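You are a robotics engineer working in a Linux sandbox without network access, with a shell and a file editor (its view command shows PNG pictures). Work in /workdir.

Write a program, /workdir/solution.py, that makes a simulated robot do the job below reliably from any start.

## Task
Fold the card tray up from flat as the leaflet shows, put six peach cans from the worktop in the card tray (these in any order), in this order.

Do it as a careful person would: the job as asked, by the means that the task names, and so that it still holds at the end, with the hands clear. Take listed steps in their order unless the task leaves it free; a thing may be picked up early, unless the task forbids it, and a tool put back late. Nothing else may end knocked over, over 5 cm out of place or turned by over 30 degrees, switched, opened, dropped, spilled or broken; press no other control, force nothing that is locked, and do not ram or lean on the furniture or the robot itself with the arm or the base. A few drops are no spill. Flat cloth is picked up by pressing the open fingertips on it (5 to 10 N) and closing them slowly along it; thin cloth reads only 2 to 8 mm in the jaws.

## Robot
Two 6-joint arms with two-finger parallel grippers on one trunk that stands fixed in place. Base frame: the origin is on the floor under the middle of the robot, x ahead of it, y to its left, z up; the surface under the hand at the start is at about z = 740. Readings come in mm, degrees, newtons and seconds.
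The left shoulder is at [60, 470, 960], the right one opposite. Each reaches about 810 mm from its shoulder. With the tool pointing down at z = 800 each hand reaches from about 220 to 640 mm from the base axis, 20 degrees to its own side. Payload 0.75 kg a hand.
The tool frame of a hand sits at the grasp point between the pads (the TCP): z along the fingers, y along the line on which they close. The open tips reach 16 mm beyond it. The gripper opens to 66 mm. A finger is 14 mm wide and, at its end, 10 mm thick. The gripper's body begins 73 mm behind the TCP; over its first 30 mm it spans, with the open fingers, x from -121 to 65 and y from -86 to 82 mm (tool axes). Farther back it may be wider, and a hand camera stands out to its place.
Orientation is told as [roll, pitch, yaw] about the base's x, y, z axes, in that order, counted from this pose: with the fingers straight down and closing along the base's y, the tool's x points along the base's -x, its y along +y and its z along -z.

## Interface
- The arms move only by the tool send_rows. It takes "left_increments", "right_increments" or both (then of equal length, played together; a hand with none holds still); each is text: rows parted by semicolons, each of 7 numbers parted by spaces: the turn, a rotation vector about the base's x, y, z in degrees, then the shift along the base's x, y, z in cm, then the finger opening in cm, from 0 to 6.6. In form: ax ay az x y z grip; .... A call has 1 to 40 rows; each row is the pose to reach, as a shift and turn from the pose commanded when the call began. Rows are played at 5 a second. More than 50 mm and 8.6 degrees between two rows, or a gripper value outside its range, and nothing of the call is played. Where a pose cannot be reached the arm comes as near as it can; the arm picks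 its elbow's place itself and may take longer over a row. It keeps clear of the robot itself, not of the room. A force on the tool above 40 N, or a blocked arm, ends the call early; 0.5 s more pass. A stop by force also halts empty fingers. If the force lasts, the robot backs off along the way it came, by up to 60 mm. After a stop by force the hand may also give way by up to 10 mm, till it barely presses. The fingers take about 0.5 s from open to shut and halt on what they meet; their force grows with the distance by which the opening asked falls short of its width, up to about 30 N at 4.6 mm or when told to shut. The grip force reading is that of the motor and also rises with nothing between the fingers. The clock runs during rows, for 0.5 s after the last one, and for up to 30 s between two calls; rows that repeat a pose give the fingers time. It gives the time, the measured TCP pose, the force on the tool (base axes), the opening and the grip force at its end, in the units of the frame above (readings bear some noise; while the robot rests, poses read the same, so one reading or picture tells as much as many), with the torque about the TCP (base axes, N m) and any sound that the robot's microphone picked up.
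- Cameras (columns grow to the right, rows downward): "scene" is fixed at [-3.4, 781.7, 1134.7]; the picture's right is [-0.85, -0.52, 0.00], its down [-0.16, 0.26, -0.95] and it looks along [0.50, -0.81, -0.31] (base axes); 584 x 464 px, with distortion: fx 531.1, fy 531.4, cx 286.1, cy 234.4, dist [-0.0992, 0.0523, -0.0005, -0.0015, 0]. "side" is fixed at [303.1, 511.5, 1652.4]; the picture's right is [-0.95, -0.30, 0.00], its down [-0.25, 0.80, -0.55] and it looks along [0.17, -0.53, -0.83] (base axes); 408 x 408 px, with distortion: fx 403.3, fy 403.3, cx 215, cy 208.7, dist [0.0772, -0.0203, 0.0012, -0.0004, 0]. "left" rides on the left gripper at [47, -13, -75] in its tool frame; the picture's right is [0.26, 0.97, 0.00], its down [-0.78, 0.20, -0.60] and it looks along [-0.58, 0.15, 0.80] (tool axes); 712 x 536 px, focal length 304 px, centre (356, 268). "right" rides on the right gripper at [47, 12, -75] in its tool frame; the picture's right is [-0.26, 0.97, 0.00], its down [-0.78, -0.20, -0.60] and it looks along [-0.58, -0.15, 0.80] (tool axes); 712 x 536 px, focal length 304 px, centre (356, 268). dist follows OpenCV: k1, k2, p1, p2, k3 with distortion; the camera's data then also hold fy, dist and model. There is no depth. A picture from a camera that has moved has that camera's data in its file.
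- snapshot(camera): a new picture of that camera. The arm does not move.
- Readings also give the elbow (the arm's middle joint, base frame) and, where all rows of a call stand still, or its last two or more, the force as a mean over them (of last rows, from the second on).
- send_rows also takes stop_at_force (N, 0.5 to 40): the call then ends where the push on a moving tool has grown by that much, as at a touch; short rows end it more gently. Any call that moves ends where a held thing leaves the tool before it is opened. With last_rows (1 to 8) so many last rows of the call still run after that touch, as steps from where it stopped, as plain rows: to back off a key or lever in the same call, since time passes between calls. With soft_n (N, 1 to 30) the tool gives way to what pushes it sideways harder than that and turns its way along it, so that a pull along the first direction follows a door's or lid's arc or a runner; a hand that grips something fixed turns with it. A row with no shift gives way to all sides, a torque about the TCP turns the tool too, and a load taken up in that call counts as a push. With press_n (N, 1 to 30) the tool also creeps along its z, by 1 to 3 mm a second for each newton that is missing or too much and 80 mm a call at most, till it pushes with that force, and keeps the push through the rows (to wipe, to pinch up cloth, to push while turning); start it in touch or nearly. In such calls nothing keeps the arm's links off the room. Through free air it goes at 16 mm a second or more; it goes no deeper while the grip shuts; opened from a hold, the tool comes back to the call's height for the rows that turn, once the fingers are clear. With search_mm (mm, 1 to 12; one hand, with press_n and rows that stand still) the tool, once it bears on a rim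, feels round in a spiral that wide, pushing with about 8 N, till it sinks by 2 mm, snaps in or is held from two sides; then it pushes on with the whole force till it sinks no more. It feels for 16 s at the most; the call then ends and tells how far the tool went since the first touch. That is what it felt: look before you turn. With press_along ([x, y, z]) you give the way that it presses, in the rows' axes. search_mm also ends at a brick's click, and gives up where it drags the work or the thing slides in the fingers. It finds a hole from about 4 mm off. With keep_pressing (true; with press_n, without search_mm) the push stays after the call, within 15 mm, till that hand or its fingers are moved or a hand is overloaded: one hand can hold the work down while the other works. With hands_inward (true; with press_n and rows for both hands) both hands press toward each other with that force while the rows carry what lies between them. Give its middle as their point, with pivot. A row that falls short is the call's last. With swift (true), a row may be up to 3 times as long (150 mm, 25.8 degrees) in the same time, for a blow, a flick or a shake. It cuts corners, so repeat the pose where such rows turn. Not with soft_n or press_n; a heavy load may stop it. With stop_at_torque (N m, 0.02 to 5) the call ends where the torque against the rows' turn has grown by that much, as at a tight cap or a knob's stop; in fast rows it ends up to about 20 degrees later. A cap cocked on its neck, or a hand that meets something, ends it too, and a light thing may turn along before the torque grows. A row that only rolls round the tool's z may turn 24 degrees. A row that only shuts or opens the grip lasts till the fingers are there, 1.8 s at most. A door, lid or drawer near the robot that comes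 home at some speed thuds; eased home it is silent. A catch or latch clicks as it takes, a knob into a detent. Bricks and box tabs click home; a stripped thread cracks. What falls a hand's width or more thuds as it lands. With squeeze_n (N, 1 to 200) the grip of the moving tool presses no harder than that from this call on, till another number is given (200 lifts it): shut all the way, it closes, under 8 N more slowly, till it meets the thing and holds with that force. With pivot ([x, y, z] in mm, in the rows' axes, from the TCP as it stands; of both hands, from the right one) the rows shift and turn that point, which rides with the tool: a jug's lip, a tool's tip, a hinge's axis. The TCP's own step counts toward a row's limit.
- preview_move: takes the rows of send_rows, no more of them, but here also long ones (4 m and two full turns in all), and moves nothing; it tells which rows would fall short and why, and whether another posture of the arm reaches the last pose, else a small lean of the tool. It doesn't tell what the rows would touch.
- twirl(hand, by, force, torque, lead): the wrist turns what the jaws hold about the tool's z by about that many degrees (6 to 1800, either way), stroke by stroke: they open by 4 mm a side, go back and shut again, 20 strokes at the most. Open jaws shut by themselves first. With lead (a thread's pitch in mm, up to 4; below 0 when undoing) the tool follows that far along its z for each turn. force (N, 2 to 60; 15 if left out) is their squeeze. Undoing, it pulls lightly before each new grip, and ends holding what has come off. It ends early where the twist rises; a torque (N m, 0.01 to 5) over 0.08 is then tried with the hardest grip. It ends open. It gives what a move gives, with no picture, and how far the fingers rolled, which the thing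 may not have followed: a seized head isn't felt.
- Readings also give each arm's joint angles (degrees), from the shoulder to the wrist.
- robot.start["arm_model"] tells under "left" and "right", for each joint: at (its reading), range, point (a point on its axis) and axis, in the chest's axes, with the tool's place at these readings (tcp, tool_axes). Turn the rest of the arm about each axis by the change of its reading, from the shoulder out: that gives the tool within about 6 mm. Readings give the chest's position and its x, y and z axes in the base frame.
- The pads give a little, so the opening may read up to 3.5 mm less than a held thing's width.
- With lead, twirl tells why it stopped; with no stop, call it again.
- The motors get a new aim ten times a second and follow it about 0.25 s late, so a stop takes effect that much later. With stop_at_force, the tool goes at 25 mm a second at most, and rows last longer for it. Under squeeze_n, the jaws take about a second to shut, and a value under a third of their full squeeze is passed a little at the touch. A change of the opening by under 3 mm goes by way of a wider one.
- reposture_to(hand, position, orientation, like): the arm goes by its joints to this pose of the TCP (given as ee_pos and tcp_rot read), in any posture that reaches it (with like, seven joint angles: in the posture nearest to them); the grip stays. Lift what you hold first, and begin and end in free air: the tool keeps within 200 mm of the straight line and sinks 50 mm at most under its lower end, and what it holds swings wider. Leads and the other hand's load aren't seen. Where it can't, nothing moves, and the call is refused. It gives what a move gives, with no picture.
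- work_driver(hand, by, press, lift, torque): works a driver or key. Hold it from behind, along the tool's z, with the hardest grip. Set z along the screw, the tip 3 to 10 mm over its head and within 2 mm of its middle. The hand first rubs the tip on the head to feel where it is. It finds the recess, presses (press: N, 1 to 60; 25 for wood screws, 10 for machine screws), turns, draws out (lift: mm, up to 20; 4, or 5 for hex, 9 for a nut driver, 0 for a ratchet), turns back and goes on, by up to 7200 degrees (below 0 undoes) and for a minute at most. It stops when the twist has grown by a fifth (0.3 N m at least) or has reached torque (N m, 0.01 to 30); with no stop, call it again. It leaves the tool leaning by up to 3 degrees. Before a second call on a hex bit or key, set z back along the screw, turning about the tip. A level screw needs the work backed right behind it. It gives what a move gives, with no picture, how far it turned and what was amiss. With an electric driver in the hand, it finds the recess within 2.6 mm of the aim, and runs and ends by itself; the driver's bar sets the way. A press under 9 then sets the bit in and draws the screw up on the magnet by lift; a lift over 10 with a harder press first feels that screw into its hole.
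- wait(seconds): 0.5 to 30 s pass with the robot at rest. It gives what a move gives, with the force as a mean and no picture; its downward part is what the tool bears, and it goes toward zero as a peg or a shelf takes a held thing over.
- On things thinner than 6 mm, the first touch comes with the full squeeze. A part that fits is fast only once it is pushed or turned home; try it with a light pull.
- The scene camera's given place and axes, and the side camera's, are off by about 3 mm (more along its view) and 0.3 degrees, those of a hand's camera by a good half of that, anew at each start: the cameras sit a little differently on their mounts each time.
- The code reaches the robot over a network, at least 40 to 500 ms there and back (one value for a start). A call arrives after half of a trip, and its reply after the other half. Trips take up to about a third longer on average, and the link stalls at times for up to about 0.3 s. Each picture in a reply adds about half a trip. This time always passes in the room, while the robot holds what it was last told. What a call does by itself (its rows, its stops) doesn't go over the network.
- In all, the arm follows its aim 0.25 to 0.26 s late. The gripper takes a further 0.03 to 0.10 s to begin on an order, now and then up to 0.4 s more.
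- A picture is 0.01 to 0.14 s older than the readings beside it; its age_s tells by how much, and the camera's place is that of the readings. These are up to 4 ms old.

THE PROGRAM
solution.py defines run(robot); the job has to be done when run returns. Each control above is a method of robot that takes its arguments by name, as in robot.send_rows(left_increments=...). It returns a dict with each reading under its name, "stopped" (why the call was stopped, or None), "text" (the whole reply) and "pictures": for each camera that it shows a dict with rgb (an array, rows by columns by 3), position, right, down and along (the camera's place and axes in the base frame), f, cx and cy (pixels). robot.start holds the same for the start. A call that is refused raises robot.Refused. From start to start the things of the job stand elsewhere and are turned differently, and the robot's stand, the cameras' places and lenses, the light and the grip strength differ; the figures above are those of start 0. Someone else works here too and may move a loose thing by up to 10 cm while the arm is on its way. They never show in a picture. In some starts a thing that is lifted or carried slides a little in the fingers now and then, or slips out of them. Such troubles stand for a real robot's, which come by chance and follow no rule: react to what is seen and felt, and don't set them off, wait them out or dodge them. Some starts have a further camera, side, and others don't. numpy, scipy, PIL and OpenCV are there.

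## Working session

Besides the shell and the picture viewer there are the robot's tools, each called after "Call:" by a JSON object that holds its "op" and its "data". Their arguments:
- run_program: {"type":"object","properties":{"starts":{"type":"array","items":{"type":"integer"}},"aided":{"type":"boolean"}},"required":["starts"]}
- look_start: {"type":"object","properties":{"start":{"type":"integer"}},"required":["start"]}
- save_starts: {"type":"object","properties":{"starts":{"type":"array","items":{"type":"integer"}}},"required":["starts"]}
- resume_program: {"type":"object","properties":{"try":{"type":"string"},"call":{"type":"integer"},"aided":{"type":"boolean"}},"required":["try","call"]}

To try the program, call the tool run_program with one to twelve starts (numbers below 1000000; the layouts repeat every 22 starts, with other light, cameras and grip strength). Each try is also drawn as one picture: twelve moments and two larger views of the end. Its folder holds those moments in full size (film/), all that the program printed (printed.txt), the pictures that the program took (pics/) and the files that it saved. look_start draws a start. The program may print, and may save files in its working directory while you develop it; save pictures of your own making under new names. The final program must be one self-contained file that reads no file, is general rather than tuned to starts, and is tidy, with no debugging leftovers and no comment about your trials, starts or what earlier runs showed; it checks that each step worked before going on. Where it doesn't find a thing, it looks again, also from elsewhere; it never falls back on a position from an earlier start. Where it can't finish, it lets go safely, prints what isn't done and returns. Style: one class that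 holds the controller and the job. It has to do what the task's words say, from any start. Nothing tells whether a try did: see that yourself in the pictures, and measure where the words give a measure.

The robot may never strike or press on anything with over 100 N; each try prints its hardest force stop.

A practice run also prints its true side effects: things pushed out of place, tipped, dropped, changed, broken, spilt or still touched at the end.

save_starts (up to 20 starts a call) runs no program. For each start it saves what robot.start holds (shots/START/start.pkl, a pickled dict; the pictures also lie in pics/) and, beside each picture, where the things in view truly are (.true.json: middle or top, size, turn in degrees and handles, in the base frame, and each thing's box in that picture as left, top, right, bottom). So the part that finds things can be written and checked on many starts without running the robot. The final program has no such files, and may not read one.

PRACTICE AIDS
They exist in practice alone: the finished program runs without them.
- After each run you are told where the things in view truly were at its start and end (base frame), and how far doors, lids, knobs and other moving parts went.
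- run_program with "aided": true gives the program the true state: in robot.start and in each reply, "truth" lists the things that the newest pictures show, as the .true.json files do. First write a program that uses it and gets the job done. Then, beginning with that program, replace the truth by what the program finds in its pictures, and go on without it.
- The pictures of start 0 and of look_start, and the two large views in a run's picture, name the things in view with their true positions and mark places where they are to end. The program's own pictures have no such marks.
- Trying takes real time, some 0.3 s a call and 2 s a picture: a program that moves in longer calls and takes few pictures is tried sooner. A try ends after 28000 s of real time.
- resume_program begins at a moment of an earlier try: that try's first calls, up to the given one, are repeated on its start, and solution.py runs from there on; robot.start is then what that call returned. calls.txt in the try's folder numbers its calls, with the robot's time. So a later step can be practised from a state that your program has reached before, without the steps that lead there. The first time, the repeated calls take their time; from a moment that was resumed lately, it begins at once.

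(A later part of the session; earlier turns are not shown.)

```bash
cd /workdir; cat tools/job_b_see.py
```

```text
    # ------------------------------------------------------------------ seeing

    @staticmethod
    def given_camera(pic):
        return np.asarray(pic["position"], float), np.column_stack([pic["right"], pic["down"], pic["along"]])

    def prepare(self, name, pic):
        """Add to a picture what the fits need: brightness, colour free of the camera's cast, and each pixel's kind."""
        rgb = cv2.GaussianBlur(pic["rgb"].astype(np.float32), (0, 0), 0.7)
        light, hue = rgb.max(-1), (rgb[..., :2] - rgb[..., 1:]) / (rgb[..., :2] + rgb[..., 1:] + 20)
        hue -= np.median(hue[np.abs(hue).sum(-1) < 0.12], axis=0)
        kind = np.linalg.norm(hue[:, :, None] - HUES, axis=3).argmin(2).astype(np.uint8)
        kind[(kind == GREY) & (light > 1.05 * np.median(np.append(light[kind == WOOD], 100)))] = WHITE
        pic = dict(pic, name=name, light=light, red=hue[..., 0], colour=np.clip(hue.sum(-1) / 0.16, 0, 1), kind=kind)
        if name in SIDE:
            place, axes = self.given_camera(pic)
            axes = axes @ self.mount[name][1].T
            pic["joints"] = self.read_joints(name, (place - axes @ self.mount[name][0], axes))
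            pic["opening"] = self.reading[name + "_grip_width"]
        return pic

    def picture(self, name):
        return self.prepare(name, self.call("snapshot", camera=name)["pictures"][name])

    def camera_on_tool(self, hand, x):
        error = x[ARM[hand] + 11:]
        return self.mount[hand][0] + error[:3], to_matrix(error[3:6]) @ self.mount[hand][1]

    def camera(self, pic, x=None):
        """The true place and axes of the camera that took a picture."""
        x, name = self.x if x is None else x, pic["name"]
        if name in SIDE:
            p, axes = self.true_tool(name, pic["joints"], x)
            offset, lens = self.camera_on_tool(name, x)
            place, axes = p + axes @ offset, axes @ lens
        else:
            place, axes = self.given_camera(pic)
            place, axes = place + x[FIXED[name]:][:3], to_matrix(x[FIXED[name]:][3:6]) @ axes
        return place + x[SHAKE:SHAKE + 3], to_matrix(x[SHAKE + 3:SHAKE + 6]) @ axes

    def loosen(self, indices, spread):
        self.cov[indices, indices] += np.square(spread)

    def fit_fingers(self, pic):
        """Find how the hand's camera sits on its mount from the outline of the open fingers."""
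        hand, points, ways = pic["name"], [], []
        for s in (1, -1):
            corners = FINGER_OUTLINE * [1, s, 1] + [0, s * 33, 0]
            for a, b in zip(corners, corners[1:]):
                points += [a + (b - a) * t for t in np.linspace(0.15, 0.85, 10)]
                ways += [s * unit(b - a)] * 10
        points, ways, x = np.array(points), np.array(ways), self.x.copy()
        free = ARM[hand] + 11 + np.arange(3)
        for reach in (16, 12, 8, 5, 3):
            pixels = project(pic, self.camera_on_tool(hand, x), points)
            along = project(pic, self.camera_on_tool(hand, x), points + ways) - pixels
            normal = along[:, ::-1] * [-1, 1] / np.linalg.norm(along, axis=1)[:, None]
            t = np.arange(-reach - 1, reach + 1.01, 0.25)
            light = sample(pic["light"], pixels[:, None] + normal[:, None] * t[:, None], 0)
            rise = (light[:, 8:] - light[:, :-8]) * (light[:, :-8] < 70)
            miss, good = t[4:-4][rise.argmax(1)], rise.max(1) > 10
            slopes = np.column_stack([((project(pic, self.camera_on_tool(hand, x), points - d) - pixels) * normal).sum(1)
                                      for d in np.eye(3) * 0.1]) * 10
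            step = np.zeros(3)
            for _ in range(8):
                weight = good / (1 + ((miss - slopes @ step) / max(0.5, reach / 4)) ** 2)
                step = np.linalg.solve(slopes.T @ (slopes * weight[:, None]) + np.eye(3) * 0.3,
                                       slopes.T @ (weight * miss) - 0.3 * x[free])
            x[free] += step
        if weight.mean() > 0.4:
            gain = self.cov[:, free] @ np.linalg.inv(self.cov[np.ix_(free, free)] + np.eye(3) * 0.35 ** 2)
            self.x += gain @ (x[free] - self.x[free])
            self.cov -= gain @ self.cov[free]
        return weight.mean() > 0.4

    def card_edges(self, pic, x, camera):
        """The model's edges as the camera sees them: room points, pixels, outward normals, visibility."""
        placed = list(place_panels(x).values())
        axes = np.array([a for a, _ in placed])[EDGE_PANEL]
        points = np.einsum("nij,nj->ni", axes, EDGE_POINT) + np.array([o for _, o in placed])[EDGE_PANEL]
        out = np.einsum("nij,nj->ni", axes, EDGE_OUT)
        way, rays = np.cross(axes[:, :, 2], out), points - camera[0]
        facing = -(rays * axes[:, :, 2]).sum(1) / np.linalg.norm(rays, axis=1)
        rim = np.cross(way, rays)
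        rim *= (EDGE_RIM / np.linalg.norm(rim, axis=1))[:, None]
        crease = EDGE_RIM != 0
        points = points + np.where(crease[:, None], rim, axes[:, :, 2] * np.sign(facing)[:, None]) * CARD / 2
        out = np.where(crease[:, None], rim, out)
        pixels = project(pic, camera, points)
        along = project(pic, camera, points + way) - pixels
        normal = along[:, ::-1] * [-1, 1] / (np.linalg.norm(along, axis=1)[:, None] + 1e-9)
        normal *= np.sign(((project(pic, camera, points + out) - pixels) * normal).sum(1))[:, None]
        seen = (crease | (np.abs(facing) > 0.12)) & (rays @ camera[1][:, 2] > 25)
        for number, ((a, origin), panel) in enumerate(zip(placed, PANELS.values())):
            for beyond in (0.5, 5):
                start, ray = (camera[0] - origin) @ a, (points + beyond * crease[:, None] * out - camera[0]) @ a
                t = -start[2] / (ray[:, 2] + 1e-9)
                hit = start[:2] + ray[:, :2] * t[:, None]
                inside = ((hit > panel[3].min(0) - 0.5) & (hit < panel[3].max(0) + 0.5)).all(1) & (t > 0)
                seen &= ~(inside & (crease | ((1 - t) * np.abs(ray[:, 2]) > 2.5) & (EDGE_PANEL != number)))
        return points, pixels, normal, seen

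    def edge_slopes(self, pic, x, camera, points, normal):
        """How each unknown shifts each edge point along its normal, in pixels."""
        pixels = project(pic, camera, points)
        pull = np.column_stack([((project(pic, camera, points + d) - pixels) * normal).sum(1)
                                for d in np.eye(3) * 0.01]) * 100
        slopes = np.zeros((len(points), len(x)))
        first, count = (ARM[pic["name"]], 17) if pic["name"] in SIDE else (FIXED[pic["name"]], 6)
        spin = np.radians(np.cross(points - camera[0], pull))
        for i in [*range(first, first + count), *range(SHAKE, SHAKE + 6)]:
            moved = self.camera(pic, x + 0.01 * (np.arange(len(x)) == i))
            slopes[:, i] = -100 * (pull @ (moved[0] - camera[0]) + spin @ to_vector(moved[1] @ camera[1].T))
        slopes[:, TRAY:TRAY + 3] = pull
        slopes[:, TRAY + 3:TRAY + 6] = np.radians(np.cross(points - x[TRAY:TRAY + 3], pull))
        placed = place_panels(x)
        for number, name in enumerate(PANELS):
            own = EDGE_PANEL == number
            while name in FOLD:
                parent, point, axis = PANELS[name][:3]
                axes, origin = placed[name]
                slopes[own, FOLD[name]] = np.radians(np.cross(points[own] - origin - axes @ [*point, 0], pull[own])) @ (axes @ axis)
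                name = parent
        return slopes

    @staticmethod
    def find_edges(pic, pixels, normal, reach):
        """How far along each normal the red of the card ends, and whether it does."""
        far = np.ceil(reach.max())
        t = np.arange(-far - 4, far + 4.01, 0.5)
        spots = pixels[:, None] + normal[:, None] * t[:, None]
        red, light = sample(pic["red"], spots), sample(pic["light"], spots, 0)
        drop = red[:, 6:-10] - red[:, 10:-6]
        clean = (red[:, 2:-14] > 0.28) & (np.minimum(red[:, 16:], red[:, 12:-4]) < 0.24) & (light[:, 16:] > 45)
        drop = np.where(clean & np.isfinite(drop) & (np.abs(t[8:-8]) <= reach[:, None]), drop, 0)
        best = np.clip((np.minimum(drop, 0.3) * (1 - 0.5 * np.abs(t[8:-8]) / reach[:, None])).argmax(1), 1, drop.shape[1] - 2)
        a, b, c = (drop[np.arange(len(drop)), best + k] for k in (-1, 0, 1))
        return t[8:-8][best] + 0.5 * np.clip((a - c) / (2 * (a - 2 * b + c) - 1e-9), -1, 1), b > 0.05

    def fit_card(self, pic):
        """Update all unknowns from the card's edges in a picture; returns the share of each panel's edges found."""
        shake = np.arange(SHAKE, SHAKE + 6)
        self.x[shake], self.cov[shake], self.cov[:, shake] = 0, 0, 0
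        self.loosen(shake, [0.4] * 3 + [0.1] * 3 if pic["name"] in SIDE else 0.01)
        x, prior = self.x.copy(), np.linalg.inv(self.cov)
        height, width = pic["red"].shape
        for scale in (1, 0.7, 0.45, 0.25, 0.12, 0.05, 0, 0):
            camera = self.camera(pic, x)
            points, pixels, normal, seen = self.card_edges(pic, x, camera)
            seen &= ((pixels > 4) & (pixels < [width - 5, height - 5])).all(1)
            if seen.sum() < 8:
                return {}
            slopes = self.edge_slopes(pic, x, camera, points, normal)[seen]
            doubt = np.sqrt(np.einsum("ni,ij,nj->n", slopes, self.cov, slopes))
            reach = 3 + scale * np.minimum(2.5 * doubt, 70)
            miss, good = self.find_edges(pic, pixels[seen], normal[seen], reach)
            step, noise = np.zeros(len(x)), reach / 4
            for k in range(5):
                weight = good / (1 + ((miss - slopes @ step) / (noise if k else 3 * noise)) ** 2) ** 2 / (1.5 * noise) ** 2
                information = prior + slopes.T @ (slopes * weight[:, None])
                step = np.linalg.solve(information, slopes.T @ (weight * miss) + prior @ (self.x - x))
            x += step
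        fits = good & (np.abs(miss) < 1.5)
        if fits.sum() < 8:
            return {}
        self.x, self.cov = x, np.linalg.inv(information)
        return {name: (int(fits[EDGE_PANEL[seen] == i].sum()), int((EDGE_PANEL[seen] == i).sum()))
                for i, name in enumerate(PANELS)}

    def from_above(self, pic, layer, height=0.0, grid=GRID):
        """One layer of a picture, redrawn as if all that it shows lay at that height over the table."""
        camera, points = self.camera(pic), np.dstack([grid, np.full(grid.shape[:2], self.x[TRAY + 2] + height)])
        pixels = project(pic, camera, points).astype(np.float32)
        pixels[unit_rows(points - camera[0]) @ camera[1][:, 2] < (0.5 if pic["name"] in SIDE else 0.75)] = -9
        return cv2.remap(np.float32(layer), pixels[..., 0], pixels[..., 1], cv2.INTER_LINEAR)

    def outline_score(self, views, x):
        """How much red, less how much else, the card would cover in these views."""
        placed = place_panels(x)
        corners = np.vstack([placed[name][1] + panel[3] @ placed[name][0][:, :2].T for name, panel in PANELS.items()])
        score = 0
        for place, evidence in views:
            stretch = (place[2] - x[TRAY + 2]) / np.maximum(place[2] - corners[:, 2], 15)
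            cells = (place[:2] + (corners[:, :2] - place[:2]) * stretch[:, None] - GRID[0, 0]) * 16 / CELL
            covered = np.zeros(evidence.shape, np.uint8)
            for polygon in np.split(np.int32(cells[:, ::-1]), FIRST_CORNERS):
                cv2.fillPoly(covered, [polygon], 1, shift=4)
            score += evidence[covered > 0].sum()
        return score * CELL ** 2 / 100 / len(views)

    def fit_outline(self, pics, anywhere=False, folded=True):
        """Match the card's outline with the red in the pictures; where it is not as believed, start afresh from there."""
        views = [(self.camera(pic)[0], self.from_above(pic, CARD_EVIDENCE[pic["kind"]])) for pic in pics]
        folds = np.array(list(FOLD.values()))

        def best(x, indices, values):
            tried = np.tile(x, (len(values) + 1, 1))
            tried[1:, indices] = np.reshape(values, (len(values), -1))
            return max(tried, key=lambda t: self.outline_score(views, t) - 0.6 * np.sqrt(np.abs(t - self.x)[folds]).sum())

        def settle(x, steps):
            for step in steps:
                x = best(x, PLACE, x[PLACE] + step * np.array([*product((-1, 0, 1), (-1, 0, 1), (-0.4, 0, 0.4))]))
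            return x

        x = settle(self.x, (4, 2))
        if anywhere:
            x = best(x, PLACE, [*product(range(270, 660, 35), range(-210, 211, 35), range(-80, 81, 16))])
        for steps in ((24, 24, 16, 16, 8, 8, 4, 2), (4, 2, 1)):
            x = settle(x, steps)
            for name, i in FOLD.items() if folded else ():
                if name[0] == "wall":
                    x = best(x, [i], range(0, 111, 5))
                elif name[0] == "ear":
                    x = best(x, [i], range(-45, 91, 15))
                elif name[0] == "outer":
                    x = best(x, [i, i + 1, i + 2], [(a, *b) for a in range(0, 91, 15) for b in END_SHAPES])
                    for j in (i, i + 1, i + 2):
                        x = best(x, [j], np.maximum(x[j] + np.array([-10, -5, 5, 10]), 0))
        x = settle(x, (2, 1))
        off = np.abs(x - self.x)
        if self.outline_score(views, x) > self.outline_score(views, self.x) + 5:
            if np.any(off[PLACE] > [7, 7, 3]):
                self.believe(PLACE, x[PLACE], [12, 12, 3])
            self.believe(folds[off[folds] > 9], x[folds[off[folds] > 9]], 7)
        return self.outline_score(views, x)

    def believe(self, indices, values, spread):
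        self.x[indices], self.cov[indices], self.cov[:, indices] = values, 0, 0
        self.loosen(indices, spread)

    def can_map(self, pics, grid=GRID):
        """For each cell, how well the pictures show a silver lid and how well an orange body under it."""
        cell = grid[1, 0, 0] - grid[0, 0, 0]
        r = np.hypot(*np.meshgrid(*[np.arange(-int(33 / cell), int(33 / cell) + 1) * cell] * 2))
        disc, outer, inner = (np.float32(w / w.sum()) for w in (r < 20, np.clip(1 - np.abs(r - 27.5) / 3.5, 0, 1),
                                                                np.clip(1 - np.abs(r - 20.5) / 3.5, 0, 1)))
        lid = sum(cv2.filter2D(self.from_above(pic, pic["colour"] - 0.5, CAN_HEIGHT, grid), -1, outer - inner) for pic in pics)
        body = sum(cv2.filter2D(self.from_above(pic, CAN_EVIDENCE[pic["kind"]], z, grid), -1, disc) for pic in pics for z in (25, 55))
        return lid, body / 2

    def find_cans(self, pics):
        """The feet of the upright cans that these pictures show, the surest first."""
        lid, body = self.can_map(pics)
        score, found = np.minimum(lid, 2 * body), []
        while len(found) < len(PLACES) and score.max() > 0.5:
            place = GRID[np.unravel_index(score.argmax(), score.shape)]
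            found.append(np.append(place, self.x[TRAY + 2]))
            score[np.linalg.norm(GRID - place, axis=2) < 46] = 0
        return found

    def find_table_edge(self, pic):
        wood = self.from_above(pic, pic["kind"] == WOOD)[:, np.abs(GRID[0, :, 1]) < 400].mean(1)
        return GRID[(wood > 0.4 * wood.max()).argmax(), 0, 0]

    def locate(self, *hands, anywhere=False):
        """Look at the card with the scene camera and these hands; returns the pictures."""
        pics = [self.picture(name) for name in ("scene", *hands)]
        self.match = self.fit_outline(pics, anywhere)
        for pic in pics[::-1]:
            self.fit_card(pic)
        return pics

    def angle(self, *name):
        return self.x[FOLD[name]]

    def on_tray(self, x, y, z):
        """A point given in the tray's frame, in the room."""
        return self.x[TRAY:TRAY + 3] + self.tray_axes() @ [x, y, z]

    def tray_axes(self):
        return turn("z", self.x[TRAY + 5])
```

```bash
cd /workdir; cat tools/job_c_fold.py
```

```text
    # ------------------------------------------------------------------ working on the tray

    @staticmethod
    def stance(hand, lean=0.0, tilt=0.0, twist=0.0):
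        """Tool axes in the tray's frame.

        The jaws close along the tray, or with a twist of 90 across it; the wrist leans to its own end, then to the back.
        """
        return turn("y", tilt) @ turn("x", -SIDE[hand] * lean) @ turn("z", -SIDE[hand] * twist) @ TOOL_DOWN

    def spot(self, tip, axes, grip, finger=(0, 0, 0), push=(0, 0, 0), gap=None):
        """The row that brings a fingertip to tip, all in the tray's frame.

        finger points to the finger that is meant (else: the middle); the height is that of its lowest corner.
        """
        offset = np.sign(np.round(axes[:, 1] @ finger, 6)) * (grip if gap is None else gap) / 2
        corner = TIP_HALF_WIDTH * abs(axes[2, 0]) + TIP_THICKNESS * abs(axes[2, 1])
        p = np.asarray(tip, float) + [0, 0, corner] - axes @ (TIP + [0, offset, 0])
        return Row(self.on_tray(*p), self.tray_axes() @ axes, grip, self.tray_axes() @ push)

    def tip(self, hand, finger=(0, 0, 0)):
        """Where a fingertip is now, in the tray's frame."""
        p, axes = self.tool(hand)
        offset = np.sign(np.round(axes[:, 1] @ self.tray_axes() @ finger, 6)) * self.reading[hand + "_grip_width"] / 2
        return self.tray_axes().T @ (p + axes @ (TIP + [0, offset, 0]) - self.x[TRAY:TRAY + 3])

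    def approach(self, goals):
        """Bring hands over their work, and look from there whether the card is still in its place."""
        before = self.x[PLACE].copy()
        self.go(goals)
        self.locate(*goals)
        if np.any(np.abs(self.x[PLACE] - before) > [12, 12, 5]):
            raise Interrupted("the tray has moved")

    def expect(self, folds=(), shift=3.0, spin=1.5):
        """After handling, the tray may have moved a little and these creases stand at about these angles."""
        self.loosen(PLACE, [shift, shift, spin])
        for name, (angle, spread) in dict(folds).items():
            self.believe([FOLD[name]], angle, spread)

    def pressing(self, place, axes, grip, force, finger=(0, 0, 0)):
        """Stops that set fingertips down on the card and press."""
        return [self.spot((*place, CARD + dz), axes, grip, finger, (0, 0, -f)) for dz, f in ((4, 0), (-0.5, 4), (-0.5, force))]

    def best_place(self, s=0):
        """Where the card should lie: on the table, in easy reach, and with the cans clear of it and of the hands.

        s names the end that is to be worked on. Returns the place, its worth, and the worth of the present one.
        """
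        places = np.array([self.x[PLACE], *product(range(378, 460, 6), range(-120, 121, 5), range(-15, 16, 5))])
        middles, spins = places[:, 0] + 1j * places[:, 1], np.exp(1j * np.radians(places[:, 2]))
        cans = (np.array([can[0] + 1j * can[1] for can in self.cans]) - middles[:, None]) / spins[:, None]
        room = lambda points, radius: np.abs(cans[..., None] - points).min((1, 2), initial=999) - radius - CAN_RADIUS
        for_end = lambda end: np.minimum(room([end * 271j], 23), room([-42 + end * 205j], 32))
        placed = place_panels(self.x)
        rim = np.vstack([placed[name][1] + EDGE_POINT[(EDGE_PANEL == i) & (EDGE_RIM >= 0)][::4] @ placed[name][0].T for i, name in enumerate(PANELS)])
        worth = np.minimum(room((rim - self.on_tray(0, 0, 0)) @ self.tray_axes() @ [1, 1j, 0], 0), 14)
        if s:
            worth = np.minimum(worth, for_end(s))
        elif min(self.x[i] for name, i in FOLD.items() if name[0] == "ear") < 60:
            worth = np.minimum(worth, room([x + y for x in (115, -115) for y in (170j, -170j)], 35))
            worth += 0.15 * np.clip(np.maximum(for_end(1), for_end(-1)) - 14, -40, 0)
        reach = np.max([np.abs(middles + spins * (108 + 160j * k) - shoulder(h) @ [1, 1j, 0]) for h, k in SIDE.items()], 0)
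        worth -= 0.5 * np.maximum(reach - (565 if self.angle("wall", 1) < 70 else 585), 0)
        worth -= np.maximum(self.table_edge + 82 - places[:, 0], 0) + 0.3 * np.maximum(396 - places[:, 0], 0)
        worth -= (places[:, 2] / 5) ** 2 + 0.02 * np.abs(middles - middles[0])
        return places[worth.argmax()], worth.max(), worth[0]

    def drag(self, goal):
        """Press on the base with both hands and slide the card to a place."""
        span = 85 if min(self.angle("wall", k) for k in (1, -1)) < 45 else 55

        def rows(place, tilt, front, height, force):
            axes = turn("z", place[2] - self.x[TRAY + 5])
            stops = {h: self.spot((-35 * s * front, span * s, height), self.stance(h, 10, tilt), 0, push=(0, 0, -force))
                     for h, s in SIDE.items()}
            return {h: row._replace(p=[*place[:2], self.x[TRAY + 2]] + axes @ (row.p - self.x[TRAY:TRAY + 3]), axes=axes @ row.axes)
                    for h, row in stops.items()}

        def comfort(choice):
            return min(self.comfort(h, row) for place in (self.x[PLACE], goal) for z in (0, 80)
                       for h, row in rows(place, *choice, z, 0).items()) + 0.1 * choice[0]

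        choice = max(product((0, -10, -20, -30), (1, -1)), key=comfort)
        self.approach({h: row._replace(grip=40) for h, row in rows(self.x[PLACE], *choice, 70, 0).items()})
        start = self.x[PLACE]
        down = [rows(start, *choice, z, force) for z, force in ((CARD + 4, 0), (CARD - 0.5, 4), (CARD - 0.5, 11))]
        self.follow({h: [stop[h] for stop in down] for h in SIDE}, 10)
        way = [rows(start + (goal - start) * t, *choice, CARD - 0.5, 11) for t in np.linspace(0, 1, 9)[1:]]
        self.follow({h: [stop[h] for stop in way] for h in SIDE}, 8, hold=3)
        self.note_state('dragged')
        self.follow({h: [raised(way[-1][h], 8), raised(way[-1][h], 70)] for h in SIDE}, 10)
        self.believe(PLACE, goal, [8, 8, 4])

    def crack_wall(self, k):
        """Pinch a long wall between its edge and the base with both hands, and bend it up so that it keeps some set."""
        inward, start = (-k, 0, 0), max(self.angle("wall", k), 0)
        place = {h: (k * 67.5, s * 92) for h, s in SIDE.items()}
        axes = lambda h, angle: self.stance(h, 20, -k * angle, 90)
        pinch = lambda h, angle: self.spot((*place[h], CARD - 0.5), axes(h, angle), 50, inward, (0, 0, -13), 60 - angle / 12)
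        self.approach({h: self.spot((*place[h], 35), axes(h, -2.2), 66, inward) for h in SIDE})
        self.follow({h: self.pressing(place[h], axes(h, -2.2), 66, 13, inward) for h in SIDE}, 5)
        self.follow({h: [pinch(h, -2.2)] for h in SIDE}, hold=9, squeeze_n=9)
        self.note_state('shut')
        rest = start
        for angle in (13, 20):
            self.follow({h: [pinch(h, angle)] for h in SIDE}, swing=2)
            self.note_state('pinch')
            if max(self.reading[h + "_grip_width"] for h in SIDE) < 52:
                break
            self.call("wait", seconds=10)
            rest = 0.75 * (start + 1.2 * angle + 2) - 9
        free = {h: self.aim[h]._replace(grip=66, push=np.array([0, 0, -3.0])) for h in SIDE}
        self.follow({h: [row, raised(row, 30)] for h, row in free.items()}, squeeze_n=200)
        self.expect({("wall", k): (rest, 5)})

    def raise_wall(self, k, hand):
        """Push a long wall far over with one hand, so that it springs back to upright; the other holds the base down."""
        s, other, outward = SIDE[hand], HAND[-SIDE[hand]], (k, 0, 0)
        axes, holding = self.stance(hand, 33, k * 8, 90), self.stance(other, 35, 0, 90)
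        y = s * (55 if k > 0 else 18)
        place = (-k * 18, y - s * 38)
        self.approach({hand: self.spot((k * 138, y, 70), axes, 66, outward), other: self.spot((*place, 70), holding, 66)})
        start = self.angle("wall", k)
        far = 148 + (min(86 - start, 6) if start > 70 else 0)

        def on_arc(angle, load=1.0):
            c, n = np.cos(np.radians(angle)), np.sin(np.radians(angle))
            radial, normal = np.array([k * c, 0, n]), np.array([-k * n, 0, c])
            tip = [k * WALL_X, y, 1.5] - 1.5 * normal + 53 * radial - 11 * (radial if angle > 90 else np.array([0, 0, 1]))
            force = np.interp(angle - start, [0, 15], [0, np.interp(angle, [30, 90, 130, 150], [5.5, 7, 8, 10])]) * normal
            force -= np.interp(angle, [30, 80], [5, 0]) * radial + np.interp(angle, [0, 90], [1.0, 2.0]) * np.array([0, s, 0])
            return self.spot(tip, axes, np.interp(angle, [40, 90], [66, 40]), outward, load * force)

        beside = on_arc(start, 0)
        beside = beside._replace(p=beside.p + self.tray_axes() @ [k * 9, 0, 0])
        self.follow({other: self.pressing(place, holding, 34, 14), hand: [raised(beside, 25), beside]})
        for low, high in pairwise([start, start, *(a for a in (50, 90, 130) if a > start + 5), far]):
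            self.follow({hand: [on_arc(a) for a in np.linspace(low, high, 6)]})
            self.note_state(f'{high:.0f}')
        self.call("wait", seconds=30)
        self.note_state('held')
        clear = self.spot((k * 105, y, 62), axes, 50, outward)
        self.follow({hand: [on_arc(a, f) for a, f in ((140, 0.7), (120, 0.4), (100, 0.1), (78, 0))] + [clear]}, 12)
        self.expect({("wall", k): (88, 6), ("ear", k, 1): (-22, 12), ("ear", k, -1): (-22, 12)})

    def turn_ears(self, s):
        """Turn in the ears of one end while the other hand holds the base down."""
        hand, other = HAND[s], HAND[-s]
        holding, place = self.stance(other, 30, 0, 90), (0, -s * 35)
        self.approach({hand: self.spot((0, s * 150, 110), self.stance(hand, 15), 66), other: self.spot((*place, 75), holding, 50)})
        self.follow({other: self.pressing(place, holding, 50, 12)}, 12)
        for k in (k for k in (1, -1) if self.angle("ear", k, s) < 60):
            wall, start = np.radians(self.angle("wall", k)), self.angle("ear", k, s)
            radial, inward = np.array([k * np.cos(wall), 0, np.sin(wall)]), np.array([-k * np.sin(wall), 0, np.cos(wall)])

            def on_arc(angle, load=1.0):
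                c, n = np.cos(np.radians(angle)), np.sin(np.radians(angle))
                along, normal = c * np.array([0, s, 0]) + n * inward, c * inward - n * np.array([0, s, 0])
                tip = [k * WALL_X, s * EAR_Y, 1.5] + 28 * radial + 45 * along - 12 * normal
                axes = self.stance(hand, np.interp(angle, [70, 130], [7, 15]))
                return self.spot(tip, axes, 0, push=load * np.interp(angle, [0, 20, 150], [0, 1.2, 2]) * normal)

            self.go({hand: on_arc(start - 18)})
            self.follow({hand: [on_arc(a) for a in np.linspace(start, 145, 14)]}, 12)
            self.note_state('ear')
            self.call("wait", seconds=5)
            self.follow({hand: [on_arc(a, 0) for a in np.linspace(135, 70, 5)]}, 15)
            self.expect({("ear", k, s): (85, 8), ("wall", k): (self.angle("wall", k) - 1, 3)}, 2, 1)

    @staticmethod
    def on_flap(s, outer, top, inner, length):
        """A point on the outside of an end's inner wall, that far from its crease; the way along it and into it."""
        way = lambda a: np.array([0, s * np.cos(np.radians(a)), np.sin(np.radians(a))])
        along, into = way(outer + top + inner), way(outer + top + inner + 90)
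        crease = [0, s * END_Y, CARD / 2] + (TOP_Y - END_Y) * way(outer) + (INNER_Y - TOP_Y) * way(outer + top)
        return crease + length * along - CARD / 2 * into, along, into

    def end_angles(self, s):
        return [self.angle(part, s) for part in END_PARTS]

    def expect_end(self, s, angles, spreads):
        self.expect({(part, s): pair for part, pair in zip(END_PARTS, zip(angles, spreads))})

    def crack_end(self, s):
        """Pinch an end flap between its edge and its outer wall, and bend it up so that it keeps some set.

        A light squeeze breaks the top crease before the inner one, which the roll needs.
        """
        hand, inward, place = HAND[s], (0, -s, 0), (0, s * 161)
        axes = lambda angle: self.stance(hand, -angle)
        pinch = lambda angle: self.spot((*place, CARD - 0.5), axes(angle), 48, inward, (0, 0, -11), 61 - angle / 12)
        self.approach({hand: self.spot((*place, 40), axes(-2.4), 66, inward)})
        self.follow({hand: self.pressing(place, axes(-2.4), 66, 11, inward)}, 5)
        self.follow({hand: [pinch(-2.4)]}, hold=12, squeeze_n=6.5)
        self.note_state('shut')
        for angle in (18, 26):
            self.follow({hand: [pinch(angle)]}, swing=2)
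            self.note_state('pinch')
            if self.reading[hand + "_grip_width"] < 50:
                break
        else:
            self.call("wait", seconds=10)
            self.follow({hand: [pinch(15)]}, swing=3)
            self.cracked.add(s)
            self.believe([FOLD["top", s]], 7, 3)
        free = self.aim[hand]._replace(grip=66, push=np.array([0, 0, -3.0]))
        self.follow({hand: [free, raised(free, 30)]}, squeeze_n=200)
        self.expect()

    def hold_for_end(self, s, row):
        """Bring a hand to its work at end s, and hold the base down with the other."""
        other, place = HAND[-s], (0, -s * 40)
        holding = self.stance(other, 20, 0, 30)
        self.approach({HAND[s]: row, other: self.spot((*place, 75), holding, 30)})
        self.follow({other: self.pressing(place, holding, 0, 12)}, 10)

    def raise_end(self, s):
        """Lift an end flap by its edge and push it upright."""
        hand, outward = HAND[s], (0, s, 0)
        axes = lambda angle: self.stance(hand, np.interp(angle, [10, 60], [6, 28]))
        self.hold_for_end(s, self.spot((0, s * 230, 60), axes(0), 66, outward))
        start, top, inner = self.end_angles(s)

        def on_arc(angle, load=1.0):
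            bent = np.interp(angle - start, [0, 13], [0, 9])
            edge, along, into = self.on_flap(s, angle, top + bent, inner + 0.7 * bent, INNER_EDGE - INNER_Y)
            force = np.interp(angle - start, [0, 13, 90], [0, 1.8, 2.6]) * into - np.interp(angle, [15, 60], [4, 0]) * along
            return self.spot((0, edge[1], max(edge[2] - 12, 0.5)), axes(angle), np.interp(angle, [30, 70], [66, 40]), outward, load * force)

        beside = on_arc(start, 0)
        self.follow({hand: [beside._replace(p=beside.p + self.tray_axes() @ [0, s * 6, 1.5])]})
        self.cracked.discard(s)
        for low, high in pairwise([start, start, *np.linspace(start, 90, 4)[1:]]):
            self.follow({hand: [on_arc(a) for a in np.linspace(low, high, 6)]})
            self.note_state(f'{high:.0f}')
        self.call("wait", seconds=15)
        rows = [on_arc(a, f) for a, f in ((80, 0.6), (60, 0.2), (40, 0))]
        self.follow({hand: rows + [raised(rows[-1], 40)]}, 12)
        self.expect_end(s, (51, 12, 1), (6, 5, 2))

    def roll_end(self, s):
        """Roll an end's inner wall over and down, till it lies between the fingers together with the outer one."""
        hand, other, inward = HAND[s], HAND[-s], (0, -s, 0)

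        def pushing(upright, roll, force, off=0.0):
            bent = min(roll - np.interp(force, [0, 4], [0, 12]) - self.angle("inner", s), 92)
            tip, _, into = self.on_flap(s, upright, bent, roll - bent, 38)
            axes = self.stance(hand, np.interp(upright + roll, [90, 150, 200, 250], [28, 15, 8, 2]))
            tip = tip - off * into + [0, s * np.interp(upright + roll, [150, 190], [TIP_THICKNESS + 2, 0]), 0]
            span = END_Y + CARD / 2 - s * tip[1] + np.interp(roll, [80, 100, 125], [14, 8, 0])
            grip = np.interp(upright + roll, [120, 160], [0, 1]) * np.clip(span / axes[1, 1], 0, 66)
            return self.spot(tip, axes, grip, inward, force * into * (roll < 140))

        def shoving(upright):
            c, n = np.cos(np.radians(upright)), np.sin(np.radians(upright))
            return self.spot((0, s * (END_Y + 53 * c + 2), 53 * n - 16), self.stance(hand, 25), 44, (0, s, 0))

        self.hold_for_end(s, self.spot((0, s * 190, 125), self.stance(hand, 20), 66))
        outer, top, inner = self.end_angles(s)
        if top + inner < 70:
            self.go({hand: pushing(outer, top + inner, 0, 14)}, 135)
            self.follow({hand: [pushing(outer + (90 - outer) * t, top + inner + 25 * t, 4 * t) for t in np.linspace(0, 1, 5)]})
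            rolls = [r for r in (50, 65, 80, 90, 100) if r > top + inner + 28]
        else:
            first = shoving(outer)
            self.go({hand: first._replace(p=first.p + self.tray_axes() @ [0, s * 50, 0])}, 110)
            self.follow({hand: [shoving(a) for a in np.linspace(outer, 90, 5)]})
            rolls = []
        self.note_state('up')
        for part in (rolls, (115, 130), (145, 160, 170, 180)):
            if part:
                self.follow({hand: [pushing(90, r, 5) for r in part]})
                self.note_state(part[-1])
        self.expect_end(s, (90, 90, 60), (5, 5, 20))
        self.go({other: self.viewing(other, *self.overview())}, 110)
        self.lock_end(s)

    def lock_end(self, s):
        """Squeeze a rolled end between the fingers and push it down till its tabs click."""
        hand, axes = HAND[s], self.stance(HAND[s])
        astride = lambda z, grip, gap, force=0: self.spot((0, s * 113, z), axes, grip, (0, s, 0), (0, 0, -force), gap)
        self.clicks = 0
        self.follow({hand: [astride(20, 38, 38), astride(11, 38, 38, 2)]}, 4, hold=3)
        self.note_state('astride')
        self.follow({hand: [astride(11, 0, 14, 2)]}, 4, hold=3)
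        self.note_state('squeezed')
        self.follow({hand: [self.aim[hand]]}, hold=4, squeeze_n=13)
        for z, force in ((8, 8), (5, 14), (3, 21)):
            if self.clicks < 2:
                self.follow({hand: [astride(z, 0, 10, force)]}, 4, hold=3)
                self.note_state(force)
        self.follow({hand: [astride(6, 0, 10)]}, 4, hold=2)
        self.follow({hand: [astride(6, 40, 10)] * 4 + [astride(75, 40, 10)]}, 12, squeeze_n=200)
        self.note_state('off')
        self.expect_end(s, (90, 85, 95), (2, 5, 5))
        if self.clicks >= 2:
            self.locked.add(s)
        self.locate(hand)
        if self.angle("outer", s) > 80:
            self.seat_end(s)

    def seat_end(self, s):
        """Press on the top of a rolled end: this squares it, and drives home tabs that have not yet clicked."""
        hand, axes = HAND[s], self.stance(HAND[s], twist=90)
        self.go({hand: self.spot((0, s * 107, 70), axes, 40)}, 90)
        self.follow({hand: [self.spot((0, s * 107, 56), axes, 40, push=(0, 0, -f)) for f in (5, 14)]}, 4, hold=3)
        self.note_state('seated')
        if self.clicks >= 2:
            self.locked.add(s)
        self.follow({hand: [self.spot((0, s * 107, 90), axes, 40)]})
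        self.expect_end(s, (90, 90, 90), (2, 3, 3))
```

```bash
cd /workdir; cat tools/job_d_pack.py tools/job_e_run.py tools/dev.py exp/full.py
```

```text
    # ------------------------------------------------------------------ packing the cans

    def has_can(self, hand):
        return self.aim[hand].grip < 20 and self.reading[hand + "_grip_width"] > 40

    def in_tray(self, can):
        return np.all(np.abs((can - self.on_tray(0, 0, 0)) @ self.tray_axes())[:2] < [WALL_X - 15, EAR_Y - 20])

    @staticmethod
    def holding(foot, heading, lean, grip=66.0):
        """The row that has the pads round the upper part of a can that stands at foot."""
        axes = turn("z", heading) @ turn("y", -lean) @ TOOL_DOWN
        return Row(foot + [0, 0, 62] - 9 * axes[:, 2], axes, grip, np.zeros(3))

    def plan_carry(self, hand, can, place, others):
        """The easiest way to take a can to a place: its worth, the headings there and here, and the lean for both."""
        def ease(foot, heading, lean):
            row = self.holding(foot, heading, lean)
            comfort = min(self.comfort(hand, raised(row, up)) for up in (0, CARRY))
            return min(gap_to_cans(row, others), 1.5 * comfort, 12 + 0.1 * comfort)

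        bearing, slant = np.degrees(np.arctan2(*(can - shoulder(hand))[1::-1])), self.x[TRAY + 5] - SIDE[hand] * 48
        plans = []
        for lean in (0, 10, 20, 30, 40):
            pick = max((ease(can, bearing + d, lean) - 0.02 * abs(d), bearing + d) for d in range(-80, 81, 10))
            put = max((ease(place, slant + d, lean) - 0.02 * abs(d), slant + d) for d in SIDE[hand] * np.array([0, -8, 8, 96, -84]))
            plans.append((min(pick[0], put[0]) - 0.03 * lean, pick[1], put[1], lean))
        return max(plans)

    def find_lid(self, hand, can):
        """Look closely at a can that should stand under the hand; returns its foot."""
        steps = np.arange(-60, 61.0)
        grid = can[:2] + np.dstack(np.meshgrid(steps, steps, indexing="ij"))
        lid, _ = self.can_map([self.picture(hand)], grid)
        lid[np.linalg.norm(grid - can[:2], axis=2) > 22] = 0
        if lid.max() < 0.4:
            raise Interrupted("the can has moved")
        return np.append(grid[np.unravel_index(lid.argmax(), lid.shape)], can[2])

    def pack_can(self, can):
        """Put a can in a free place of the tray, the middle ones first."""
        others = [c for c in self.cans if c is not can]
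        free = [p for p in PLACES if all(np.linalg.norm((self.on_tray(*p, 0) - c)[:2]) > 45 for c in others)]
        if not free:
            raise Unfinished("the cans in the tray leave no room for the next")
        side = 1 if can[1] > self.x[TRAY + 1] else -1
        hand, other = HAND[side], HAND[-side]
        slot = min(free, key=lambda p: (p[1] != 0, -side * p[1], -p[0]))
        worth, pick, put, lean = self.plan_carry(hand, can, self.on_tray(*slot, CARD), others)
        self.note(f'plan {hand} {can} {slot} {worth:.0f} {pick:.0f} {put:.0f} {lean}')
        self.go({hand: raised(self.holding(can, pick, lean), 70), other: self.viewing(other, self.overview()[0], 200, 240, 15)}, 165)
        can = self.find_lid(hand, can)
        taken = self.holding(can, pick, lean, 0)
        self.follow({hand: [raised(self.holding(can, pick, lean), 50), self.holding(can, pick, lean)]}, 10, hold=1)
        self.follow({hand: [taken]}, hold=3, squeeze_n=200)
        self.note_state('grip')
        if not self.has_can(hand):
            raise Interrupted("the fingers missed the can")
        load = np.array([0, 0, 2.0])
        self.follow({hand: [raised(taken, CARRY)._replace(push=load)]}, 14)
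        self.locate(other)
        placed = self.holding(self.on_tray(*slot, CARD - 1), put, lean, 0)
        self.follow({hand: [raised(placed, CARRY)._replace(push=load)]}, 22, 6)
        self.note_state('over')
        if not self.has_can(hand):
            raise Interrupted("the can slipped")
        self.follow({hand: [raised(placed, 10)._replace(push=load), placed]}, 12, hold=2)
        self.note_state('down')
        self.follow({hand: [placed._replace(grip=63)] * 4 + [raised(placed, 70)._replace(grip=63)]}, 12)
        self.expect(shift=1, spin=0.5)

    # ------------------------------------------------------------------ the job

    def viewing(self, hand, x, y, z, lean=0.0, tilt=0.0, twist=0.0):
        """A row for looking: the TCP that far ahead, to the hand's side of the tray, and over the table."""
        p = np.array([x, self.x[TRAY + 1] + SIDE[hand] * y, self.x[TRAY + 2] + z])
        return Row(p, self.stance(hand, lean, tilt, twist), 66, np.zeros(3))

    def overview(self):
        return np.clip(self.x[TRAY], 380, 450) - 70, 130, 240, 10

    def look_from(self, *view):
        self.go({h: self.viewing(h, *view) for h in SIDE}, 130)
        pics = [self.picture(hand) for hand in SIDE]
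        for pic in pics:
            self.fit_card(pic)
        return pics

    def look_for_cans(self, pics):
        self.cans = self.find_cans(pics + self.look_from(300, 300, 240) + self.look_from(450, 300, 240, 0, -15))

    def set_out(self):
        """Find the blank, the table's edge and the cans, and learn from the blank how arms and cameras are off."""
        for hand, s in SIDE.items():
            self.fit_fingers(self.prepare(hand, self.robot.start["pictures"][hand]))
            self.take_up(hand, [290, 260 * s, 1020], [0, 0, 0])
        scene = self.picture("scene")
        self.fit_outline([scene], anywhere=True, folded=False)
        self.fit_card(scene)
        x, pics = self.overview()[0], self.look_from(*self.overview())
        for view in ((x, 130, 140, 6, 0, 20), (x + 50, 150, 110, 27, 0, 90), (x + 10, 130, 100, 17, -6, -10)):
            self.look_from(*view)
        self.look_for_cans([scene] + pics)
        self.table_edge = self.find_table_edge(scene)

    def survey(self):
        """Look at the whole tray from above."""
        self.go({h: self.viewing(h, *self.overview()) for h in SIDE}, 130)
        pics = self.locate(*SIDE)
        self.locked = {s for s in self.locked if self.angle("outer", s) > 75}
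        if len(self.locked) == 2:
            self.look_for_cans(pics)
        else:
            seen = self.find_cans(pics)
            self.cans = seen + [c for c in self.cans if all(np.linalg.norm(c - new) > 40 for new in seen)]

    def next_step(self):
        """The step that is due, with its arguments, and the end that needs room for it."""
        for k in (1, -1):
            if self.angle("wall", k) < 12:
                return (self.crack_wall, k), 0
            if self.angle("wall", k) < (83 if max(self.angle("ear", k, s) for s in (1, -1)) < 60 else 60):
                return (self.raise_wall, k, HAND[k if self.x[TRAY + 1] > 0 else -k]), 0
        for s in (1, -1):
            if min(self.angle("ear", k, s) for k in (1, -1)) < 60 and s not in self.locked:
                return (self.turn_ears, s), 0
        ends = [s for s in (1, -1) if s not in self.locked]
        if ends:
            s = max(ends, key=lambda s: (self.angle("outer", s) > 15, s in self.cracked, self.best_place(s)[2]))
            if self.angle("outer", s) > 35:
                return (self.roll_end, s), 0
            return (self.raise_end if s in self.cracked or sum(self.end_angles(s)) > 15 else self.crack_end, s), s
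        waiting = [can for can in self.cans if not self.in_tray(can)]
        if waiting:
            crowd = lambda side: sum(side * (can[1] - self.x[TRAY + 1]) > 0 for can in waiting)
            return (self.pack_can, max(waiting, key=lambda can: (crowd(np.sign(can[1] - self.x[TRAY + 1])), -can[0]))), None
        return None, None

    def work(self):
        for _ in range(70):
            try:
                self.survey()
                step, end = self.next_step()
                if step is None:
                    return
                if end is not None and self.tries["drag", end] < 4:
                    place, worth, now = self.best_place(end)
                    self.note(f'place {place} {worth:.0f} {now:.0f} edge {self.table_edge}')
                    if now < 4 and worth > now + 4:
                        self.tries["drag", end] += 1
                        self.drag(place)
                        continue
                key = (step[0].__name__, step[1] if end is not None else 0)
                self.tries[key] += 1
                self.note(f'== {key}')
                if self.tries[key] > (6 if end is not None else 14):
                    raise Unfinished(f"{key[0]} keeps failing")
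                step[0](*step[1:])
            except Interrupted as why:
                print("interrupted:", why)
                self.note(f'INTERRUPTED {why}')
                self.recover()
                self.expect(shift=6, spin=3)


import pickle, os, time, builtins
np.set_printoptions(precision=1, suppress=True, linewidth=200)
def short(name): return name[0][0].upper() + ''.join('+' if s > 0 else '-' for s in name[1:])
def log(*a): builtins.print(*a, file=open('log.txt', 'a'))
I = lambda v: ','.join(f'{a:.0f}' for a in v)
class Dev(TrayJob):
    def __init__(s, robot, state=None):
        s.n = 0; s.truth = {}; s.flip = None; s.fresh = set(); s.shown = {}; s.moved = list(SIDE); s.raw = []; s.cans_true = []
        TrayJob.__init__(s, robot) if not state else None
        if state:
            s.__dict__.update(pickle.load(open(state, 'rb'))); s.robot = robot
            if 'left_ee_pos' in robot.start:
                d = max(np.linalg.norm(np.subtract(robot.start[h + '_ee_pos'], s.reading[h + '_ee_pos'])) for h in SIDE)
                if d > 2: print('REPLAY DIVERGED', d)
                s.reading = robot.start
            s.aim = {h: Row(*a) for h, a in s.aim.items()}
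        s.has_side = 'side' in robot.start['pictures'] if not state else s.has_side
        s.take(robot.start)
    def note(s, t): log(s.n, t)
    def take(s, r):
        T = r.get('truth') or []
        if r.get('pictures'): s.fresh = set()
        sg = lambda k: s.flip * (1 if k in ('left', 'back') else -1)
        for t in T:
            if t['name'] == 'card tray':
                s.truth['tray'] = t
                if s.flip is None: s.flip = 1 if t['yaw'] < 0 else -1
        if s.flip is None: return
        for t in T:
            w = t['name'].split()[2:]
            if 'now' in t and t['name'].startswith('card'):
                k = ('wall', sg(w[0])) if len(w) == 2 else ('ear', sg(w[1]), sg(w[0])) if w[2] == 'ear' else ('top' if w[2] == 'top' else w[1], sg(w[0]))
                s.truth[k] = t['now']; s.fresh.add(k)
        if T: s.raw = T; s.cans_true = [t for t in T if t['name'] == 'peach can']
    def call(s, control, **a):
        r = TrayJob.call(s, control, **a); s.n += 1; s.take(r)
        odd = [l for l in r['text'].split('\n') if not l.startswith(('time', 'left_', 'right_', 'chest', 'stops so', 'left joints', 'right joints', 'taken'))]
        if odd and control != 'preview_move': log('  !!', s.n, odd)
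        return r
    def picture(s, name):
        pic = TrayJob.picture(s, name); d = {k: v for k, v in pic.items() if k not in ('red', 'light', 'colour', 'kind', 'rgb')}
        pickle.dump(dict(pic=d, jpg=cv2.imencode('.png', pic['rgb'])[1], x=s.x.copy(), cov=s.cov.astype(np.float32), mount=s.mount, truth=dict(s.truth), raw=s.raw, fresh=set(s.fresh), flip=s.flip,
                         rd={k: v for k, v in s.reading.items() if k not in ('pictures', 'truth')}), open(f'snap{s.n:03d}_{name}.pkl', 'wb'))
        return pic
    def snap(s, *names):
        for n in names: s.picture(n)
    def save(s, tag=''):
        d = {k: v for k, v in s.__dict__.items() if k != 'robot'}; d['reading'] = {k: v for k, v in s.reading.items() if k != 'pictures'}
        d['aim'] = {h: tuple(a) for h, a in s.aim.items()}
        pickle.dump(d, open(f'state{s.n}.pkl', 'wb')); log('STATE', s.n, tag)
    def true_tray(s):
        t = s.truth.get('tray'); return np.array([*t['centre'], wrap(t['yaw'] + 90 * s.flip)]) if t else np.zeros(4)
    def compare(s, tag=''):
        t = s.true_tray(); e = s.x[[TRAY, TRAY + 1, TRAY + 2, TRAY + 5]]
        log(s.n, tag, 'at', I(e[[0, 1, 3]]), 'err', e - t + [0, 0, 1, 0], ' '.join(f"{short(k)}{s.x[i]:.0f}" + (f"/{s.truth[k]:.0f}" if k in s.fresh else '') for k, i in FOLD.items() if abs(s.x[i]) >= 1.5 or k in s.fresh and abs(s.truth[k]) > 1.5))
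    def note_state(s, tag):
        if TRACE: s.snap('side' if s.has_side else 'scene')
        t = s.true_tray(); new = [k for k in FOLD if TRACE and k in s.fresh and abs(s.truth[k] - s.shown.get(k, 0)) >= 1.5]
        s.shown.update({k: s.truth[k] for k in new})
        log('  ', s.n, tag, *[f"{h[0]}({I(s.tip(h))}) lag({I(s.tray_axes().T @ (s.aim[h].p - s.tool(h)[0]))}) F{np.linalg.norm(s.reading[h + '_wrist_force']):.0f} g{s.reading[h + '_grip_width']:.0f}" for h in s.moved],
            *(['|', I(t[[0, 1, 3]]), f"t{s.truth['tray'].get('tilt')}" * bool(s.truth['tray'].get('tilt')), ' '.join(f"{short(k)}{s.truth[k]:.0f}" for k in new)] if TRACE and 'tray' in s.truth else []))
    def locate(s, *names, **o):
        d = TrayJob.locate(s, *names, **o); s.compare(f'look m{s.match:.0f}'); return d
    def survey(s):
        TrayJob.survey(s); s.save()
    def play(s, paths, **o):
        g = s.least_gap(paths); s.moved = list(paths)
        if g < 8: log(f'  ?? {s.n} hand gap {g:.0f}')
        return TrayJob.play(s, paths, **o)
TRACE = True
def run(robot):
    b=Dev(robot)
    try: b.set_out(); b.compare(); b.work()
    except Unfinished as u: print("UNFINISHED",u)
    print(dict(b.tries))
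```

```bash
cd /workdir; ls runs | tail -5; grep -n -E "place|INTERRUPTED|==|dragged|!!" runs/050_start11/log.txt | cut -c1-260 | head -90
```

```text
048_start9
049_start15
049_start8
050_start11
050_start14
4:25 place [402. -30.   5.] 10 -84 edge 291.0
6:   32 dragged l(-56,177,5) lag(-0,3,-0) F17 g0 r(-56,-17,5) lag(-6,12,-0) F21 g0 | 424,-38,15  
9:37 place [402. -30.   5.] 12 -7 edge 291.0
11:   44 dragged l(-40,92,5) lag(2,4,-0) F18 g0 r(11,-88,5) lag(-7,6,0) F19 g0 | 411,-31,10  
14:49 place [402. -30.   5.] 12 5 edge 291.0
15:49 == ('crack_wall', 1)
22:66 place [402. -30.   5.] 12 5 edge 291.0
23:66 == ('crack_wall', 1)
30:84 place [402. -30.   5.] 12 6 edge 291.0
31:84 == ('raise_wall', 1)
42:106 place [426. -25.   0.] 13 3 edge 291.0
44:  !! 112 ['stopped in row 8 (right hand): the force on the tool passed its limit at 40 N (the readings are from after the stop); the commanded pose is now the measured one']
45:112 INTERRUPTED stopped in row 8 (right hand): the force on the tool passed its limit at 40 N (the readings are from after the stop); the commanded pose is now the measured one
48:120 place [426. -25.   0.] 13 3 edge 291.0
50:   127 dragged l(-22,80,4) lag(11,-0,0) F26 g0 r(39,-93,4) lag(4,-3,0) F17 g0 | 417,-22,3  W+94 E+--38
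53:132 == ('crack_wall', -1)
60:150 == ('crack_wall', -1)
67:168 == ('raise_wall', -1)
78:190 == ('turn_ears', 1)
84:209 == ('turn_ears', -1)
90:228 place [426. -15.   5.] 9 6 edge 291.0
91:228 == ('crack_end', -1)
98:245 place [426. -15.   5.] 9 5 edge 291.0
99:245 == ('raise_end', -1)
107:265 == ('roll_end', -1)
120:  !! 298 ['heard: click, click']
124:304 place [396. -70.   0.] 13 -19 edge 291.0
126:  !! 310 ['stopped in row 3 (left hand): the force on the tool passed its limit at 40 N (the readings are from after the stop); the commanded pose is now the measured one']
127:310 INTERRUPTED stopped in row 3 (left hand): the force on the tool passed its limit at 40 N (the readings are from after the stop); the commanded pose is now the measured one
130:318 place [396. -70.   0.] 13 -19 edge 291.0
132:  !! 324 ['stopped in row 4 (right hand): the force on the tool passed its limit at 40 N (the readings are from after the stop); the commanded pose is now the measured one']
133:324 INTERRUPTED stopped in row 4 (right hand): the force on the tool passed its limit at 40 N (the readings are from after the stop); the commanded pose is now the measured one
136:332 place [414. -75.   5.] 12 -19 edge 291.0
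138:  !! 338 ['stopped in row 5 (right hand): the force on the tool passed its limit at 40 N (the readings are from after the stop); the commanded pose is now the measured one']
139:338 INTERRUPTED stopped in row 5 (right hand): the force on the tool passed its limit at 40 N (the readings are from after the stop); the commanded pose is now the measured one
142:346 place [396. -70.   0.] 13 -23 edge 291.0
144:  !! 352 ['stopped in row 5 (right hand): the force on the tool passed its limit at 40 N (the readings are from after the stop); the commanded pose is now the measured one']
145:352 INTERRUPTED stopped in row 5 (right hand): the force on the tool passed its limit at 40 N (the readings are from after the stop); the commanded pose is now the measured one
148:360 == ('crack_end', 1)
150:  !! 364 ['stopped in row 4 (left hand): the force on the tool passed its limit at 40 N (the readings are from after the stop); the commanded pose is now the measured one']
151:364 INTERRUPTED stopped in row 4 (left hand): the force on the tool passed its limit at 40 N (the readings are from after the stop); the commanded pose is now the measured one
154:372 == ('crack_end', 1)
156:  !! 376 ['stopped in row 3 (left hand): the force on the tool passed its limit at 41 N (the readings are from after the stop); the commanded pose is now the measured one']
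157:376 INTERRUPTED stopped in row 3 (left hand): the force on the tool passed its limit at 41 N (the readings are from after the stop); the commanded pose is now the measured one
160:384 == ('crack_end', 1)
162:  !! 388 ['stopped in row 6 (left hand): the force on the tool passed its limit at 40 N (the readings are from after the stop); the commanded pose is now the measured one']
163:388 INTERRUPTED stopped in row 6 (left hand): the force on the tool passed its limit at 40 N (the readings are from after the stop); the commanded pose is now the measured one
166:396 == ('crack_end', 1)
167:  !! 397 ['stopped in row 10 (left hand): the force on the tool passed its limit at 42 N (the readings are from after the stop); the commanded pose is now the measured one']
168:397 INTERRUPTED stopped in row 10 (left hand): the force on the tool passed its limit at 42 N (the readings are from after the stop); the commanded pose is now the measured one
171:405 == ('crack_end', 1)
173:  !! 409 ['stopped in row 4 (left hand): the force on the tool passed its limit at 40 N (the readings are from after the stop); the commanded pose is now the measured one']
174:409 INTERRUPTED stopped in row 4 (left hand): the force on the tool passed its limit at 40 N (the readings are from after the stop); the commanded pose is now the measured one
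177:417 == ('crack_end', 1)
179:  !! 421 ['stopped in row 3 (left hand): the force on the tool passed its limit at 42 N (the readings are from after the stop); the commanded pose is now the measured one']
180:421 INTERRUPTED stopped in row 3 (left hand): the force on the tool passed its limit at 42 N (the readings are from after the stop); the commanded pose is now the measured one
183:429 == ('crack_end', 1)
```

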